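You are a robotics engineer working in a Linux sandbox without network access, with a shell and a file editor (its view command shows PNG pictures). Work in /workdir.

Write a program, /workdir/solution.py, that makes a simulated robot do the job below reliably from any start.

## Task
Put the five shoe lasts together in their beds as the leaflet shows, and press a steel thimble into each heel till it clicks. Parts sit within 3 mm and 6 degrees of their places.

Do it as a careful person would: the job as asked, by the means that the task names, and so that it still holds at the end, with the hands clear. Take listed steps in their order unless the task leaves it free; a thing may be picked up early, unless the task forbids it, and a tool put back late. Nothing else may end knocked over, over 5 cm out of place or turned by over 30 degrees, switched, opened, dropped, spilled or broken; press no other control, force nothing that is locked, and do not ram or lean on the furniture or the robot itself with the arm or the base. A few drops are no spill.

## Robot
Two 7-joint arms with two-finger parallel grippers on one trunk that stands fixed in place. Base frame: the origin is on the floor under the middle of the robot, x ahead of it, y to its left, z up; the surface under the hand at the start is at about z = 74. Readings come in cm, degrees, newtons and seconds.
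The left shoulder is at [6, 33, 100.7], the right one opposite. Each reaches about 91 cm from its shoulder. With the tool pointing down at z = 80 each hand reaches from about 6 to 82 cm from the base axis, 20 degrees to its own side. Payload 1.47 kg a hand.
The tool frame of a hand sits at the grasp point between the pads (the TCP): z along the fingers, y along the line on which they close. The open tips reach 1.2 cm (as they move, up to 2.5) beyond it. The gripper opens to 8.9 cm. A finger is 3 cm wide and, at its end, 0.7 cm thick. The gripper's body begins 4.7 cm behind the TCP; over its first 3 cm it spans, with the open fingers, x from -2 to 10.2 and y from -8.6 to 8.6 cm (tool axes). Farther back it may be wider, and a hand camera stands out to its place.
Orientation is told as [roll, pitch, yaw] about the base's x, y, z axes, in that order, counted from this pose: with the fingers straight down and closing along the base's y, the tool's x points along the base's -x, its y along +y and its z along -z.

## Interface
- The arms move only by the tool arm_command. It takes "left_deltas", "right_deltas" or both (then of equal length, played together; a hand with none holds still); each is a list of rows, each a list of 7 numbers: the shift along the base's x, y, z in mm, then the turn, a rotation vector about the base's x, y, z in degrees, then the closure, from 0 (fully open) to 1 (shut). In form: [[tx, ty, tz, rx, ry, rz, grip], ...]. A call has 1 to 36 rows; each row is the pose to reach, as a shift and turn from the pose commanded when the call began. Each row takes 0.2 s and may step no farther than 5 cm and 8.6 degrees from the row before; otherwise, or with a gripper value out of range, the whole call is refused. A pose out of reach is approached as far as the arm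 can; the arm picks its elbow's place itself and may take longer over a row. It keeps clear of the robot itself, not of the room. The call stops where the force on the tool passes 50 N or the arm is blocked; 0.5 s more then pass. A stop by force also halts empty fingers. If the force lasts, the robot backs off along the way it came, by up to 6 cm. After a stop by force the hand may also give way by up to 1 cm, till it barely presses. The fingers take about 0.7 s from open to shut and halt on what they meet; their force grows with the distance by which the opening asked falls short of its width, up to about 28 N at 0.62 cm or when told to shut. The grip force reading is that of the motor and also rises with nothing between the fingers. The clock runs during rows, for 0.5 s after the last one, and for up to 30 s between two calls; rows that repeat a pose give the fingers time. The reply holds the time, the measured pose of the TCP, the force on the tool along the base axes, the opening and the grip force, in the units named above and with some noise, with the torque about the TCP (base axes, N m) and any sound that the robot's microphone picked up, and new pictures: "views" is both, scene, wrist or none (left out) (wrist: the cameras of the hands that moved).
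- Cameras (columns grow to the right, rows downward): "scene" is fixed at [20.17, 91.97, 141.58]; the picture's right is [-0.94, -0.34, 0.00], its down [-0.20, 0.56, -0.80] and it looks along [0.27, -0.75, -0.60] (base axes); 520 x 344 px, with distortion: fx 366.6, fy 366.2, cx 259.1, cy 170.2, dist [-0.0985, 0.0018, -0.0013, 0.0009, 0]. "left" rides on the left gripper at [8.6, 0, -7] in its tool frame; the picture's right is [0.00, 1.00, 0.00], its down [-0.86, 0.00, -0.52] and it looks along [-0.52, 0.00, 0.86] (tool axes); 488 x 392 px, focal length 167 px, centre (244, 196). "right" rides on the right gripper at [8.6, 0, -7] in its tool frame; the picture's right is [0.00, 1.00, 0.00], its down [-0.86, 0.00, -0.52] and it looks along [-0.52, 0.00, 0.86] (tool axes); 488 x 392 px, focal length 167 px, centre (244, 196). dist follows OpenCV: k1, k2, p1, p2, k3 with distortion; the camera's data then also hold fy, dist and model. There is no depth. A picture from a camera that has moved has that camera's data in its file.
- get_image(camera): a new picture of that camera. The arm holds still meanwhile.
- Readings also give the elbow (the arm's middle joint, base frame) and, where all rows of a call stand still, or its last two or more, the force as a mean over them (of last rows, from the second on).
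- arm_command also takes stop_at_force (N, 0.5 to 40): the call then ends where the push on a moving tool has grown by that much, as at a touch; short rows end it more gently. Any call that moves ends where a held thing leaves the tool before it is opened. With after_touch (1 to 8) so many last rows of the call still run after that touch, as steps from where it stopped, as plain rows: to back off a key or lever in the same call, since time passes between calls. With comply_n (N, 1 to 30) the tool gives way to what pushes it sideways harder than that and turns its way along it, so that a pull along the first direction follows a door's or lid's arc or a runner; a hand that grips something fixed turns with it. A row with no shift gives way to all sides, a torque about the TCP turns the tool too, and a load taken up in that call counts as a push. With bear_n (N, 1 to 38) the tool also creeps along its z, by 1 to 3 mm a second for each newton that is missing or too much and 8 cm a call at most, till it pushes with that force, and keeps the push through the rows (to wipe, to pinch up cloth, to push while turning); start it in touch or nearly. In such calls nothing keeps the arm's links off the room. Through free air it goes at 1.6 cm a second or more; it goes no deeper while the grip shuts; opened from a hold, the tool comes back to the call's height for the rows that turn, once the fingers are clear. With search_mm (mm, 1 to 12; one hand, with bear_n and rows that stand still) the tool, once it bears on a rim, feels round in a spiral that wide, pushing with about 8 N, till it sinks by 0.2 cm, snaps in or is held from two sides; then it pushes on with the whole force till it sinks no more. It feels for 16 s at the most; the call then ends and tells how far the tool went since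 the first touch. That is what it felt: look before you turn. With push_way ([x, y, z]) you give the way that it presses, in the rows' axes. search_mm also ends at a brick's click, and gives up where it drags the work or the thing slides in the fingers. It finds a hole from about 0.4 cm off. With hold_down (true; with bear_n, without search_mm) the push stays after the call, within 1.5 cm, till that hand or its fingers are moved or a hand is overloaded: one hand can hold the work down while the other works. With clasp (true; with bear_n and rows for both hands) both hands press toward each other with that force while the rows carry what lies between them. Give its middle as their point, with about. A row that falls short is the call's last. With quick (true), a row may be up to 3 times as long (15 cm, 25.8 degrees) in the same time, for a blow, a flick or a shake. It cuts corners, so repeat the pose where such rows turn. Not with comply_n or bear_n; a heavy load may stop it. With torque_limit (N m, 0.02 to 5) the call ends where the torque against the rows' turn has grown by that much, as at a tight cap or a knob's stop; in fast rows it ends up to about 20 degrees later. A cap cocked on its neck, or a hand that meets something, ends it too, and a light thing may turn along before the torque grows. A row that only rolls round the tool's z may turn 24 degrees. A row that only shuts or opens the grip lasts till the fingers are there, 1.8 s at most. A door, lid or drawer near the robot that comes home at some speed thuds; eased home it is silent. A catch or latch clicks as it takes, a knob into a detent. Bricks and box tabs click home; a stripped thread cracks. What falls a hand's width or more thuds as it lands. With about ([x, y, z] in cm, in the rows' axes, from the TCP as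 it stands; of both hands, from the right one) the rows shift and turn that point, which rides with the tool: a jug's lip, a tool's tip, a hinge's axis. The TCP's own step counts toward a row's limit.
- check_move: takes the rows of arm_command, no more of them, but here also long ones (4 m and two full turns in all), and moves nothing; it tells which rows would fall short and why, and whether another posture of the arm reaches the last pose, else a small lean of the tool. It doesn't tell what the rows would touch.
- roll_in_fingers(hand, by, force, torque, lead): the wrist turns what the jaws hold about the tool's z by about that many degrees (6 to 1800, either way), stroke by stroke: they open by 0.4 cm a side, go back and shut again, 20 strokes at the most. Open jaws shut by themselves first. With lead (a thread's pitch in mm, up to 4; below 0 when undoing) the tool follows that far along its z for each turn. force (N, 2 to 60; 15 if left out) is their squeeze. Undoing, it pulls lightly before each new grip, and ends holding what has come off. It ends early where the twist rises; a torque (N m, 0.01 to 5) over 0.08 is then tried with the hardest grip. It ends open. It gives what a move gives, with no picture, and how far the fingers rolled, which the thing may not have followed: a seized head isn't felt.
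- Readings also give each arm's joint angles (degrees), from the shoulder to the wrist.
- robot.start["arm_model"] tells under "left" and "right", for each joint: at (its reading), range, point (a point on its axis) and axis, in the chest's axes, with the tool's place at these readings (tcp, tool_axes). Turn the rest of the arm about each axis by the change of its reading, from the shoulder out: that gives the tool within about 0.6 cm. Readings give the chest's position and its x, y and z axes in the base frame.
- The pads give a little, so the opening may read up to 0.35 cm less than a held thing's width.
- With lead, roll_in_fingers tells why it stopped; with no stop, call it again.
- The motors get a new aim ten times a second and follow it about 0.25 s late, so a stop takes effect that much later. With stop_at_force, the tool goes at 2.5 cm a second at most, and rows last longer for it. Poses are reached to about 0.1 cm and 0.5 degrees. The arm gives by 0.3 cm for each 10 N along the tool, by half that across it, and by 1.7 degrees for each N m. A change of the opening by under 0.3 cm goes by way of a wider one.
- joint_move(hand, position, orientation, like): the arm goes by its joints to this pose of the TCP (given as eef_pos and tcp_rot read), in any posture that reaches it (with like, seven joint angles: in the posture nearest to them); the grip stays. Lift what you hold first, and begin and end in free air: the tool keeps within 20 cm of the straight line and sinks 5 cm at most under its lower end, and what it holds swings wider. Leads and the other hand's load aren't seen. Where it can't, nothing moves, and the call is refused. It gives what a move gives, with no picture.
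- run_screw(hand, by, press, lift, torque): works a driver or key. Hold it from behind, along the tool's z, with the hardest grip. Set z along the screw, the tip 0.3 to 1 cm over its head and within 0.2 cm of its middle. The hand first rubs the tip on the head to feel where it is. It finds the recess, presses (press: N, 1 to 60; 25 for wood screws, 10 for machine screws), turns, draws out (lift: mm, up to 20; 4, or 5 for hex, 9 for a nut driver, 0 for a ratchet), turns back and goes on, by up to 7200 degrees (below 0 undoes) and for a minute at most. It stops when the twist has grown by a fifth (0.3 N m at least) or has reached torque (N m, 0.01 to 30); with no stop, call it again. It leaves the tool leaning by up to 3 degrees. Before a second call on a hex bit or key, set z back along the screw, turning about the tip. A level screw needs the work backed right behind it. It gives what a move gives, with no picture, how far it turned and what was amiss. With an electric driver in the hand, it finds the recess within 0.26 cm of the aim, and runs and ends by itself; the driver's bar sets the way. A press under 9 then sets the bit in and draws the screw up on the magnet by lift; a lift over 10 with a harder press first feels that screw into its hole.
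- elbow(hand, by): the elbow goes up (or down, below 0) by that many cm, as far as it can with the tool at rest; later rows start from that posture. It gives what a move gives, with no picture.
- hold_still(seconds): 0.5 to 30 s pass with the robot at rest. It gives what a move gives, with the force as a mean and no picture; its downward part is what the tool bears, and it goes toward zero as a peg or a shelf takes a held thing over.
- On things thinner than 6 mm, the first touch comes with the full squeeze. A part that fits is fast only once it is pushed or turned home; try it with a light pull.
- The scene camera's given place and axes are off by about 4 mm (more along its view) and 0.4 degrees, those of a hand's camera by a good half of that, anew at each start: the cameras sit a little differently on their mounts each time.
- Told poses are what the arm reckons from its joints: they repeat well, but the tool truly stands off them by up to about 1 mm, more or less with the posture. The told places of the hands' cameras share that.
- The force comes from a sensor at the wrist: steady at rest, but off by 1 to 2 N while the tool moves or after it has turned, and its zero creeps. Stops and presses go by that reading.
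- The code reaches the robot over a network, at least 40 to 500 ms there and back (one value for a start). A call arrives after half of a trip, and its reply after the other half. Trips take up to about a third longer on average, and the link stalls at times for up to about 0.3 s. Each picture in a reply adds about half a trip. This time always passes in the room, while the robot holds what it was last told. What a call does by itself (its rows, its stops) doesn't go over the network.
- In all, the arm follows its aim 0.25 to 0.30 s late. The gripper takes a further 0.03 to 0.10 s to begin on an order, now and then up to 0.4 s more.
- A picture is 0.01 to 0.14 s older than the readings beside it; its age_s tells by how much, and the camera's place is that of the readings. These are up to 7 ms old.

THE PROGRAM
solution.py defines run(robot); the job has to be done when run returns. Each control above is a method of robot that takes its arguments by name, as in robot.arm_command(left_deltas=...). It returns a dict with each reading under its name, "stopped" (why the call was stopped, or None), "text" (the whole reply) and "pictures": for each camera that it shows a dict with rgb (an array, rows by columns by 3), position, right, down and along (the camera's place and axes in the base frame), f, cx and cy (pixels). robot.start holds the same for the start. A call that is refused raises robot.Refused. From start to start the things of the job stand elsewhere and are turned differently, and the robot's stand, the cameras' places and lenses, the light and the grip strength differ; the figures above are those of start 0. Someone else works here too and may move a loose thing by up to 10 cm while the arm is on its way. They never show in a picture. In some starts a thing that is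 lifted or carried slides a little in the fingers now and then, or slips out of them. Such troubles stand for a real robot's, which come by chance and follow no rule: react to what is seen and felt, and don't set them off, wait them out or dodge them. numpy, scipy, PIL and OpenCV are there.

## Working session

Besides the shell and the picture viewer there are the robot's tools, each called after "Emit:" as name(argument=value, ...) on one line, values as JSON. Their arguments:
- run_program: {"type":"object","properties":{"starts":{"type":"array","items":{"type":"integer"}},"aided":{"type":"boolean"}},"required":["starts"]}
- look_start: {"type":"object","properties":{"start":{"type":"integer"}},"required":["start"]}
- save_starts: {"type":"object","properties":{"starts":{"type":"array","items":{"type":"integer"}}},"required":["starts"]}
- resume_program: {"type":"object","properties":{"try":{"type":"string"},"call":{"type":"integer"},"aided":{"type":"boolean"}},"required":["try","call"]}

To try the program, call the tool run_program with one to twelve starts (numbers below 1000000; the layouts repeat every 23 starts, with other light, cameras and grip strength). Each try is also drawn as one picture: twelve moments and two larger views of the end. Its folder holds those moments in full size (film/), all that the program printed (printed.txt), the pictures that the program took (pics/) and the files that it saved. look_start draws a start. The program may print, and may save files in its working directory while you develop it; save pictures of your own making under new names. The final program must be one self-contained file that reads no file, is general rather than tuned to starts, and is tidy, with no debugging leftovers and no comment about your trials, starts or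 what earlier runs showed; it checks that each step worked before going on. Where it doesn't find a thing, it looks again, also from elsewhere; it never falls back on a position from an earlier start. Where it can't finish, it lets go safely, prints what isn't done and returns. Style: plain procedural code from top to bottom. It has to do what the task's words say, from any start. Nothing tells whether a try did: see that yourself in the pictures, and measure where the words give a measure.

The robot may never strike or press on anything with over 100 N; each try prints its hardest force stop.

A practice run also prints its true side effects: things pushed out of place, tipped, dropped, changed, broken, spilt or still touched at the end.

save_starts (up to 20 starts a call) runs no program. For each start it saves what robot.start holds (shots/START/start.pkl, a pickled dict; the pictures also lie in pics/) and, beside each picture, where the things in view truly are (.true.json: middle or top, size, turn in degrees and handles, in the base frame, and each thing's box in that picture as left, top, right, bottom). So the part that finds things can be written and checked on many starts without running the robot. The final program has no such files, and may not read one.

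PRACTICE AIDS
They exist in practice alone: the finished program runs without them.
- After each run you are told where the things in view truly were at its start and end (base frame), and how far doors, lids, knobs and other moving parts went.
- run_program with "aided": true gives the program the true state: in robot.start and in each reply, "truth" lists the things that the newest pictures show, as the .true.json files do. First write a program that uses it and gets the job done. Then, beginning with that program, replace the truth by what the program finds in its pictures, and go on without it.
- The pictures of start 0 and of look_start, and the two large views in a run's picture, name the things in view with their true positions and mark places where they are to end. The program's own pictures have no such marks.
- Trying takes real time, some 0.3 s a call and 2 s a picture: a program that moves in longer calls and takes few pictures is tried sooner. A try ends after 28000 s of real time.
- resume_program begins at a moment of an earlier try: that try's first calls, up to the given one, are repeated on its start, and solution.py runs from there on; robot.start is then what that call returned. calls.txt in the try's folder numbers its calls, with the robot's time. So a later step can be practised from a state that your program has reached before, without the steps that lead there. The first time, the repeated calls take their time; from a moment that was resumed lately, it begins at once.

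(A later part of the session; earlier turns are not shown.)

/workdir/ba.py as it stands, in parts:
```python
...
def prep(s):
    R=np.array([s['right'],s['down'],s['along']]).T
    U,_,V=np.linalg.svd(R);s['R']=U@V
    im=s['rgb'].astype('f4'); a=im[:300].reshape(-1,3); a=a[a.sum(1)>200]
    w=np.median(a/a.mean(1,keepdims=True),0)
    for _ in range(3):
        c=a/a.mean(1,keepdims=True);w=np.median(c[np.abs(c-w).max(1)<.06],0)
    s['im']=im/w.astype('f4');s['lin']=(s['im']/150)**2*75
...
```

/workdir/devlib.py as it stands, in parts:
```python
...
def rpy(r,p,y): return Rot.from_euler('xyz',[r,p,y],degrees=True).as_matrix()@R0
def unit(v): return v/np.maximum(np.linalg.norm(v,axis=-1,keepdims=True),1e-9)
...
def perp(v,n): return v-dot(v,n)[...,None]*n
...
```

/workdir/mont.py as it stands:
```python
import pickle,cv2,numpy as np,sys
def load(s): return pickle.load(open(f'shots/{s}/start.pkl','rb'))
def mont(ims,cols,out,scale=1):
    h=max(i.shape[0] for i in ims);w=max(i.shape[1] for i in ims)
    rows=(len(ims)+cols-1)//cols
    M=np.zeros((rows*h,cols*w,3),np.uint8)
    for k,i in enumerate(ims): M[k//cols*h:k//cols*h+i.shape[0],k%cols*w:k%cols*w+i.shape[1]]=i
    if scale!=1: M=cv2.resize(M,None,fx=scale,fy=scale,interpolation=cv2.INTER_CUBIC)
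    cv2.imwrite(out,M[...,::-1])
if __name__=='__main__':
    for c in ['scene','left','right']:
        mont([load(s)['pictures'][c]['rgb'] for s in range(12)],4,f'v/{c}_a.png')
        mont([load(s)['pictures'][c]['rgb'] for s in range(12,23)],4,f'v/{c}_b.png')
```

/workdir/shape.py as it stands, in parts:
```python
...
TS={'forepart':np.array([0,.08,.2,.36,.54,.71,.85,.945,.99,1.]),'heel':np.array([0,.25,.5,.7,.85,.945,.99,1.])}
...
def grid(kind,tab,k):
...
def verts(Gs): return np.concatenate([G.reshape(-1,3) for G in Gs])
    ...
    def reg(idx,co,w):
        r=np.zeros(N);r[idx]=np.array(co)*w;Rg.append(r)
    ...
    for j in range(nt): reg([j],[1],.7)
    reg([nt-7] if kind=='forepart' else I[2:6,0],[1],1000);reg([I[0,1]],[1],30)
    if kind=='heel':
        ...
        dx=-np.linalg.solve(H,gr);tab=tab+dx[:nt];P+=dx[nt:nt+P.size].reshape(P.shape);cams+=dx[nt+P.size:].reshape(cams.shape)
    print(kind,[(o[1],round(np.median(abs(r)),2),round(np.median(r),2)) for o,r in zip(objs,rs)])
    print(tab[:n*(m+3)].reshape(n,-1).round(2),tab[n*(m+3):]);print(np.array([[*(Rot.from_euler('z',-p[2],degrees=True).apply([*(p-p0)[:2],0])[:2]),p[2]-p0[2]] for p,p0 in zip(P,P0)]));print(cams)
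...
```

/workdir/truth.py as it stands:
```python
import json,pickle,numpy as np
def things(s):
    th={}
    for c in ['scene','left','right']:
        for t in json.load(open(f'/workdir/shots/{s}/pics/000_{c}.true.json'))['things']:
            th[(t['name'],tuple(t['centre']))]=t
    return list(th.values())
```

View /workdir/v/a.png

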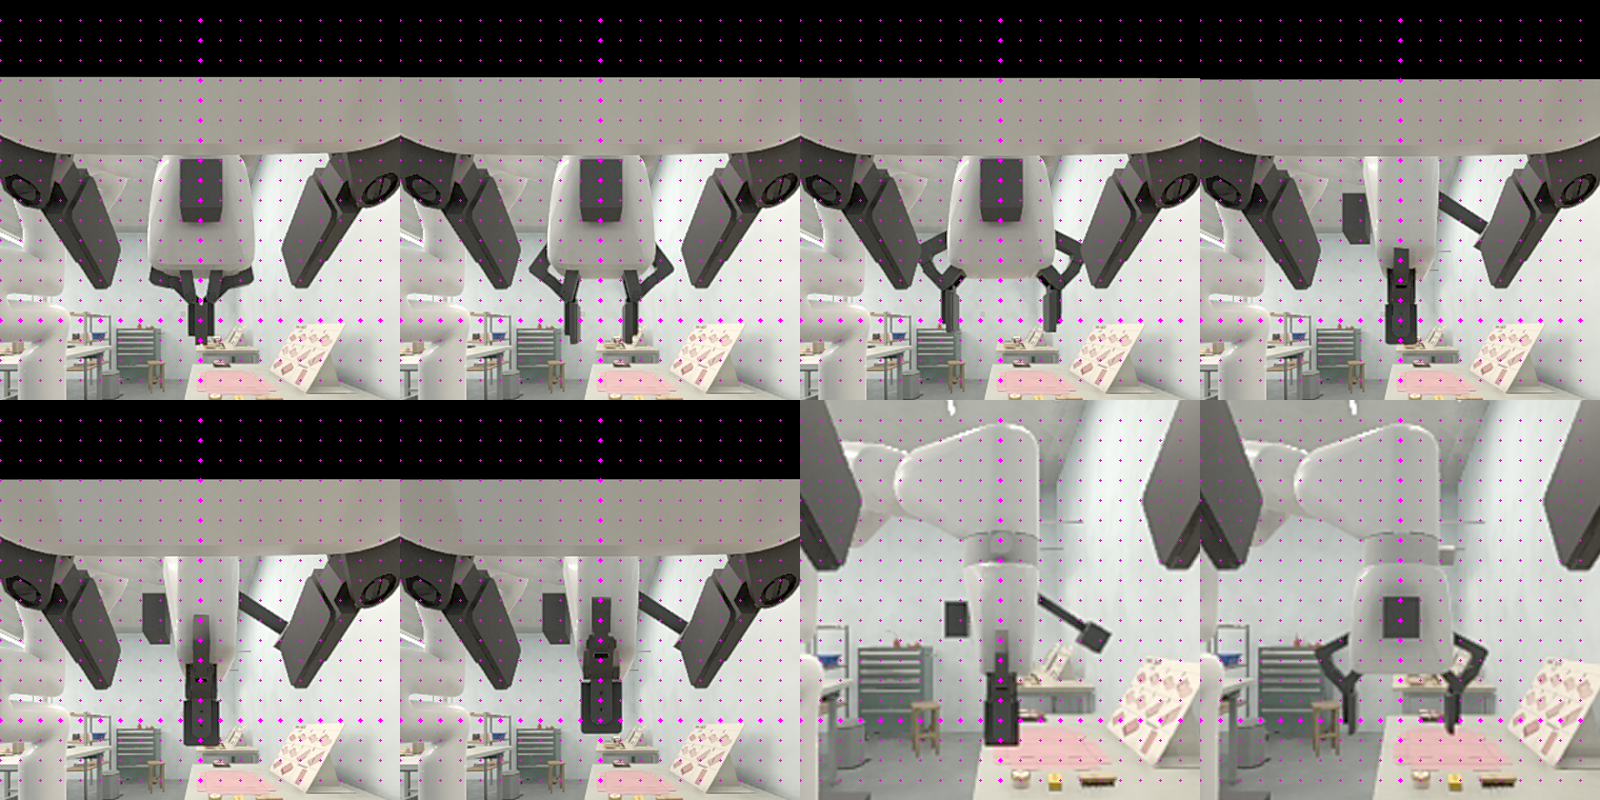

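```bash
cd /workdir; python3 - <<'E'
s=open('ba.py').read()
s=s.replace("    im=s['rgb'].astype","""    import os
    if os.environ.get('TCP') and 'right_eef_pos' in s.get('read',{}):
        h=s['cam'];Rt=rpy(*s['read'][h+'_tcp_rot']);a=np.radians(31.1)
        s['position']=s['read'][h+'_eef_pos']+Rt@[8.57,0,-7.03]
        if os.environ['TCP']=='2': s['R']=Rt@np.array([[0,1,0],[-np.cos(a),0,-np.sin(a)],[-np.sin(a),0,np.cos(a)]]).T
    im=s['rgb'].astype""")
open('ba.py','w').write(s)
s=open('shape.py').read().replace("14+.7*k","14+k/1.5")
s=s.replace("reg([I[0,1]],[1],30)","[reg([I[a,1]],[1],300) for a in range(5)]").replace("round(np.median(abs(r)),2),round(np.median(r),2)","float(round(np.median(abs(r)),3))")
open('shape.py','w').write(s)
E
for t in 2 1 ""; do echo "== $t"; TCP=$t python3 ba2.py 2 | sed -n '7,8p;11,14p' | cut -c1-100; TCP=$t python3 shape.py | grep -E "^(fore|heel)|-?0\.  +-?0\.  +-?0\.   \]" | cut -c1-100; done; python3 - <<'E'
from truth import *
print({(t['name'],tuple(t['size'])) for s in range(23) for t in things(s) if 'last' not in t['name']}, len({(t['name'],tuple(t['size'])) for s in range(23) for t in things(s) if 'last' in t['name']}))
E
```

```text
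== 2
6 0.1723698800472383 5446
[ 7.406 76.113  0.498  0.042  0.027] [[-0.221 -0.023  0.107]
(0, 'left') [ 0.021  0.231 -0.434 -0.023  0.004 -0.039  0.     0.     0.023 -0.016 -0.003  0.    -0.
(0, 'right') [ 0.369  0.091 -0.563 -0.045 -0.161 -0.052  0.     0.    -0.023  0.016 -0.017 -0.    -0
(1, 'left') [-0.042  0.219 -1.18  -0.346 -0.112  0.073  0.     0.     0.015 -0.056  0.007  0.    -0.
(1, 'right') [ 0.082  0.207 -0.147  0.065  0.083 -0.012 -0.    -0.    -0.015  0.056  0.005  0.     0
forepart [(1, 0.181), (2, 0.168), (4, 0.161), (1, 0.21), (2, 0.185), (4, 0.164)]
[[ 0.027  0.192 -0.374 -0.02  -0.009 -0.036  0.     0.     0.029 -0.018  0.068  0.    -0.    -0.   ]
 [-0.018  0.193 -1.167 -0.322 -0.084  0.05   0.     0.     0.027 -0.048  0.063 -0.    -0.    -0.   ]
heel [(2, 0.259), (4, 0.223), (0, 0.287), (3, 0.187)]
[[ 0.361  0.043 -0.495 -0.005 -0.188 -0.015  0.     0.    -0.019  0.008 -0.074  0.    -0.    -0.   ]
 [ 0.069  0.138 -0.054  0.093  0.074 -0.016  0.    -0.    -0.015  0.083 -0.057  0.     0.     0.   ]
== 1
6 0.15751544050623945 5444
[ 7.412 75.846  0.498  0.042  0.027] [[-0.231 -0.028  0.084]
(0, 'left') [ 0.039  0.147 -0.198  0.015 -0.016 -0.102  0.     0.     0.021 -0.006  0.005  0.    -0.
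(0, 'right') [ 0.365  0.    -0.322  0.022 -0.161 -0.088  0.     0.    -0.021  0.006  0.002 -0.    -0
(1, 'left') [-0.048  0.148 -0.941 -0.213 -0.109  0.084  0.     0.     0.018 -0.058  0.019  0.    -0.
(1, 'right') [ 0.078  0.107  0.069  0.094  0.105  0.015 -0.    -0.    -0.018  0.058 -0.018  0.     0
forepart [(1, 0.165), (2, 0.184), (4, 0.166), (1, 0.186), (2, 0.166), (4, 0.15)]
[[ 0.038  0.127 -0.166  0.008 -0.011 -0.089  0.     0.     0.028 -0.007  0.086 -0.    -0.    -0.   ]
 [-0.019  0.146 -0.941 -0.221 -0.081  0.052  0.     0.     0.024 -0.048  0.084 -0.    -0.    -0.   ]
heel [(2, 0.241), (4, 0.206), (0, 0.25), (3, 0.191)]
[[ 0.361 -0.017 -0.298  0.036 -0.168 -0.058  0.     0.    -0.02   0.002 -0.013 -0.    -0.    -0.   ]
 [ 0.065  0.083  0.117  0.078  0.107  0.001  0.    -0.    -0.015  0.081 -0.021  0.     0.     0.   ]
== 
6 0.13607352423054944 5463
[ 7.402 75.695  0.496  0.042  0.027] [[-0.244 -0.013  0.078]
(0, 'left') [ 0.034  0.087 -0.022  0.021  0.009 -0.083  0.     0.     0.026 -0.046  0.004  0.    -0.
(0, 'right') [ 0.355 -0.081 -0.061  0.06  -0.116 -0.077  0.     0.    -0.026  0.046  0.006  0.    -0
(1, 'left') [-0.03   0.051 -0.84  -0.282 -0.118  0.071  0.     0.     0.035 -0.088  0.015  0.    -0.
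(1, 'right') [ 0.07   0.005  0.352  0.082  0.076  0.013 -0.    -0.    -0.035  0.088 -0.01   0.     0
forepart [(1, 0.178), (2, 0.176), (4, 0.186), (1, 0.191), (2, 0.151), (4, 0.153)]
[[ 0.035  0.076 -0.02  -0.015 -0.01  -0.08   0.     0.     0.034 -0.049  0.062  0.    -0.    -0.   ]
 [-0.004  0.07  -0.862 -0.294 -0.101  0.026  0.     0.     0.042 -0.085  0.059  0.    -0.    -0.   ]
heel [(2, 0.202), (4, 0.21), (0, 0.233), (3, 0.174)]
[[ 0.34  -0.07  -0.068  0.062 -0.146 -0.032  0.     0.    -0.029  0.041 -0.067  0.    -0.    -0.   ]
 [ 0.059  0.015  0.341  0.084  0.113  0.001 -0.    -0.    -0.028  0.103 -0.077 -0.     0.     0.   ]
{('steel thimble', (1.6, 1.6, 2.8)), ('thimble block', (25.0, 4.0, 1.6)), ('shoe brush', (2.6, 8.5, 2.6)), ('beeswax', (5.0, 3.0, 2.2))} 10
```

```bash
cd /workdir; cat > export.py <<'E'
from shape import *
from scipy.spatial import ConvexHull
TAB=pickle.load(open('shape_fit.pkl','rb'));g,pl,C,O=pickle.load(open('plate_fit.pkl','rb'))
for kind in TAB:
    t=TAB[kind][0];n=len(TS[kind]);print(kind,t[n*10:])
    for a,r in zip(TS[kind],t[:n*10].reshape(n,10)): print('        ['+', '.join(['%.3f'%a]+['%.2f'%v for v in r])+'],')
for k in range(5):
    pts=[]
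    for kind in TAB:
        G=grid(kind,TAB[kind][0],k)[0];m=G.shape[1]//2
        for r in G:
            for h in (r[:m],r[:m-1:-1]): pts.append([np.interp(.5,h[:,2],h[:,a]) for a in (0,1)])
    pts=np.array(pts);B=CubicSpline(np.arange(49),np.r_[O[k],O[k][:1]],bc_type='periodic')(np.arange(0,48,.2)).astype('f4')
    f=lambda x:np.array([cv2.pointPolygonTest(B,tuple(p+x[:2]+[0,p[0]*x[3]/57.3]),True) for p in pts])-x[2]
    r=least_squares(f,[5.8+.28*k,7.4*(2-k)+.01,.2,.01],diff_step=None,jac=lambda x:np.array([(f(x+1e-3*e)-f(x))*1e3 for e in np.eye(4)]).T);print(k,r.x,r.fun.min()+r.x[2],r.fun.max()+r.x[2])
    if k==2:o=r.x[:2];print((r.fun+r.x[2]).round(2).reshape(-1,2).T)
print(g[:5],o)
print(', '.join('(%.2f, %.2f)'%tuple(p) for p in O[2]-o))
for kind in TAB:
    Gs=grid(kind,TAB[kind][0],2);V=verts(Gs);G=Gs[0]
    vol=0;com=0
    for a,b in zip(G[:-1],G[1:]):
        P=np.r_[a,b];h=ConvexHull(P,qhull_options='QJ');T=P[h.simplices]-P.mean(0);v=abs(np.linalg.det(T))/6;vol+=v.sum();com=com+(v[:,None]*(T.sum(1)/4+P.mean(0))).sum(0)
    com/=vol;print(kind,vol,com)
    h=ConvexHull(V);d=unit(np.random.randn(3000,3));Vh=V[h.vertices]-com
    for it in range(1500):
        s=Vh[(d@Vh.T).argmax(1)];d=unit(d-.004*perp(s,d))
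    left=np.ones(len(d),bool)
    while left.sum()>10:
        c=d[left][0];m=left&(d@c>.99);left&=~m
        if m.sum()>15:print('  down',unit(d[m].mean(0)),m.mean(),(Vh@c).max())
E
python3 export.py
```

```text
forepart [-0.062 -0.056 -0.057 -0.077 -0.08  -0.014  0.047 -0.     0.328  0.597  0.302  4.359  4.524  0.745]
        [0.000, 0.19, 0.00, 5.36, 1.81, 2.08, 2.17, 1.96, 1.61, 1.29, 1.28],
        [0.080, 0.21, -0.00, 5.32, 1.93, 2.09, 2.21, 2.03, 1.69, 1.32, 1.13],
        [0.200, 0.21, -0.00, 4.55, 2.05, 2.24, 2.38, 2.19, 1.80, 1.31, 1.02],
        [0.360, 0.08, 0.00, 3.42, 2.32, 2.50, 2.65, 2.46, 1.98, 1.34, 1.01],
        [0.540, -0.06, 0.06, 2.53, 2.38, 2.53, 2.65, 2.46, 1.98, 1.31, 0.88],
        [0.710, -0.23, 0.10, 2.09, 2.11, 2.21, 2.28, 2.12, 1.73, 1.20, 0.80],
        [0.850, -0.35, 0.07, 1.86, 1.53, 1.62, 1.69, 1.54, 1.22, 0.83, 0.50],
        [0.945, -0.43, 0.08, 1.61, 0.87, 0.92, 0.95, 0.85, 0.63, 0.40, 0.15],
        [0.990, -0.41, 0.08, 1.30, 0.37, 0.38, 0.39, 0.32, 0.18, 0.05, -0.12],
        [1.000, -0.40, 0.06, 1.13, 0.17, 0.20, 0.19, 0.13, 0.02, -0.11, -0.22],
heel [-0.017  0.007 -0.003 -0.012 -0.028 -0.082  0.101]
        [0.000, 0.19, 0.00, 5.60, 1.83, 2.04, 2.13, 1.93, 1.61, 1.32, 1.17],
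        [0.250, 0.08, -0.00, 5.60, 1.83, 1.96, 2.07, 1.89, 1.58, 1.32, 1.21],
        [0.500, -0.00, -0.00, 5.60, 1.81, 1.98, 2.06, 1.87, 1.57, 1.31, 1.19],
        [0.700, 0.00, 0.00, 5.60, 1.73, 1.87, 1.96, 1.78, 1.48, 1.26, 1.14],
        [0.850, 0.00, 0.00, 5.60, 1.43, 1.55, 1.64, 1.48, 1.22, 1.01, 0.97],
        [0.945, -0.00, 0.00, 5.60, 0.94, 1.05, 1.09, 0.99, 0.81, 0.64, 0.68],
        [0.990, -0.00, 0.00, 5.60, 0.45, 0.52, 0.53, 0.47, 0.34, 0.27, 0.18],
        [1.000, -0.00, 0.00, 5.60, 0.26, 0.34, 0.36, 0.31, 0.20, -0.01, -0.28],
0 [ 5.776 14.801  0.196 -0.045] 0.12160014468868427 0.25632953053106944
1 [ 6.041  7.398  0.198 -0.045] 0.12326516643982645 0.2627717869655863
2 [ 6.306 -0.005  0.201 -0.046] 0.12433798571917859 0.26922948683058145
[[0.15 0.19 0.21 0.21 0.18 0.16 0.14 0.13 0.13 0.15 0.15 0.17 0.17 0.2  0.22 0.25 0.25 0.22 0.22 0.21 0.21 0.22 0.23 0.22 0.22 0.23 0.23 0.24 0.23 0.23 0.25 0.25 0.22 0.19]
 [0.18 0.21 0.23 0.24 0.21 0.16 0.15 0.13 0.12 0.12 0.14 0.15 0.16 0.19 0.21 0.24 0.24 0.22 0.21 0.19 0.19 0.2  0.2  0.2  0.21 0.22 0.22 0.22 0.21 0.22 0.27 0.27 0.23 0.23]]
3 [ 6.571 -7.407  0.203 -0.046] 0.1254429830061848 0.2756682309647685
4 [  6.836 -14.81    0.205  -0.045] 0.12664643073375192 0.28204378185177387
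[ 7.402 75.695  0.496  0.042  0.027] [ 6.306 -0.005]
(-6.59, 0.55), (-6.65, -0.26), (-6.35, -1.00), (-5.83, -1.60), (-5.13, -1.94), (-4.40, -2.12), (-3.65, -2.20), (-2.91, -2.22), (-2.16, -2.21), (-1.43, -2.15), (-0.70, -2.10), (0.04, -2.09), (0.77, -2.14), (1.50, -2.24), (2.22, -2.39), (2.93, -2.61), (3.66, -2.74), (4.41, -2.81), (5.16, -2.80), (5.90, -2.73), (6.64, -2.58), (7.36, -2.34), (8.04, -1.99), (8.65, -1.50), (9.11, -0.84), (9.14, -0.03), (8.68, 0.60), (8.15, 1.14), (7.54, 1.58), (6.90, 1.96), (6.21, 2.26), (5.51, 2.52), (4.78, 2.70), (4.04, 2.79), (3.29, 2.81), (2.54, 2.77), (1.81, 2.68), (1.07, 2.60), (0.34, 2.49), (-0.39, 2.40), (-1.13, 2.34), (-1.86, 2.29), (-2.59, 2.26), (-3.33, 2.22), (-4.08, 2.19), (-4.83, 2.07), (-5.55, 1.79), (-6.17, 1.30)
forepart 109.92438218554035 [3.253 0.047 1.692]
  down [ 0.435 -0.     0.9  ] 0.11333333333333333 2.167029651305679
  down [ 0.008 -0.003 -1.   ] 0.268 1.7064455737196025
  down [0.357 0.734 0.578] 0.26166666666666666 2.1864343184763197
  down [-0.919  0.393 -0.003] 0.036 3.899650383184149
  down [ 0.188 -0.832  0.523] 0.22166666666666668 2.2799068207253974
  down [ 0.271 -0.738  0.618] 0.051333333333333335 2.3368316356834393
  down [-1.    -0.    -0.004] 0.019666666666666666 4.004296488181704
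  down [-0.878 -0.479 -0.002] 0.017333333333333333 3.8304866941127482
heel 125.93548232383708 [-3.08   0.044  2.64 ]
  down [-0.076  0.978  0.194] 0.3406666666666667 1.8553285162386601
  down [ 0.026 -0.981  0.192] 0.32966666666666666 1.9106602888281041
  down [-0.001 -0.    -1.   ] 0.13333333333333333 2.660928753150465
  down [-1.     0.    -0.009] 0.012333333333333333 3.4021802984137413
  down [ 1.     0.    -0.001] 0.10366666666666667 3.104224085083459
  down [ 0.003 -0.     1.   ] 0.08033333333333334 2.9840978026867635
```

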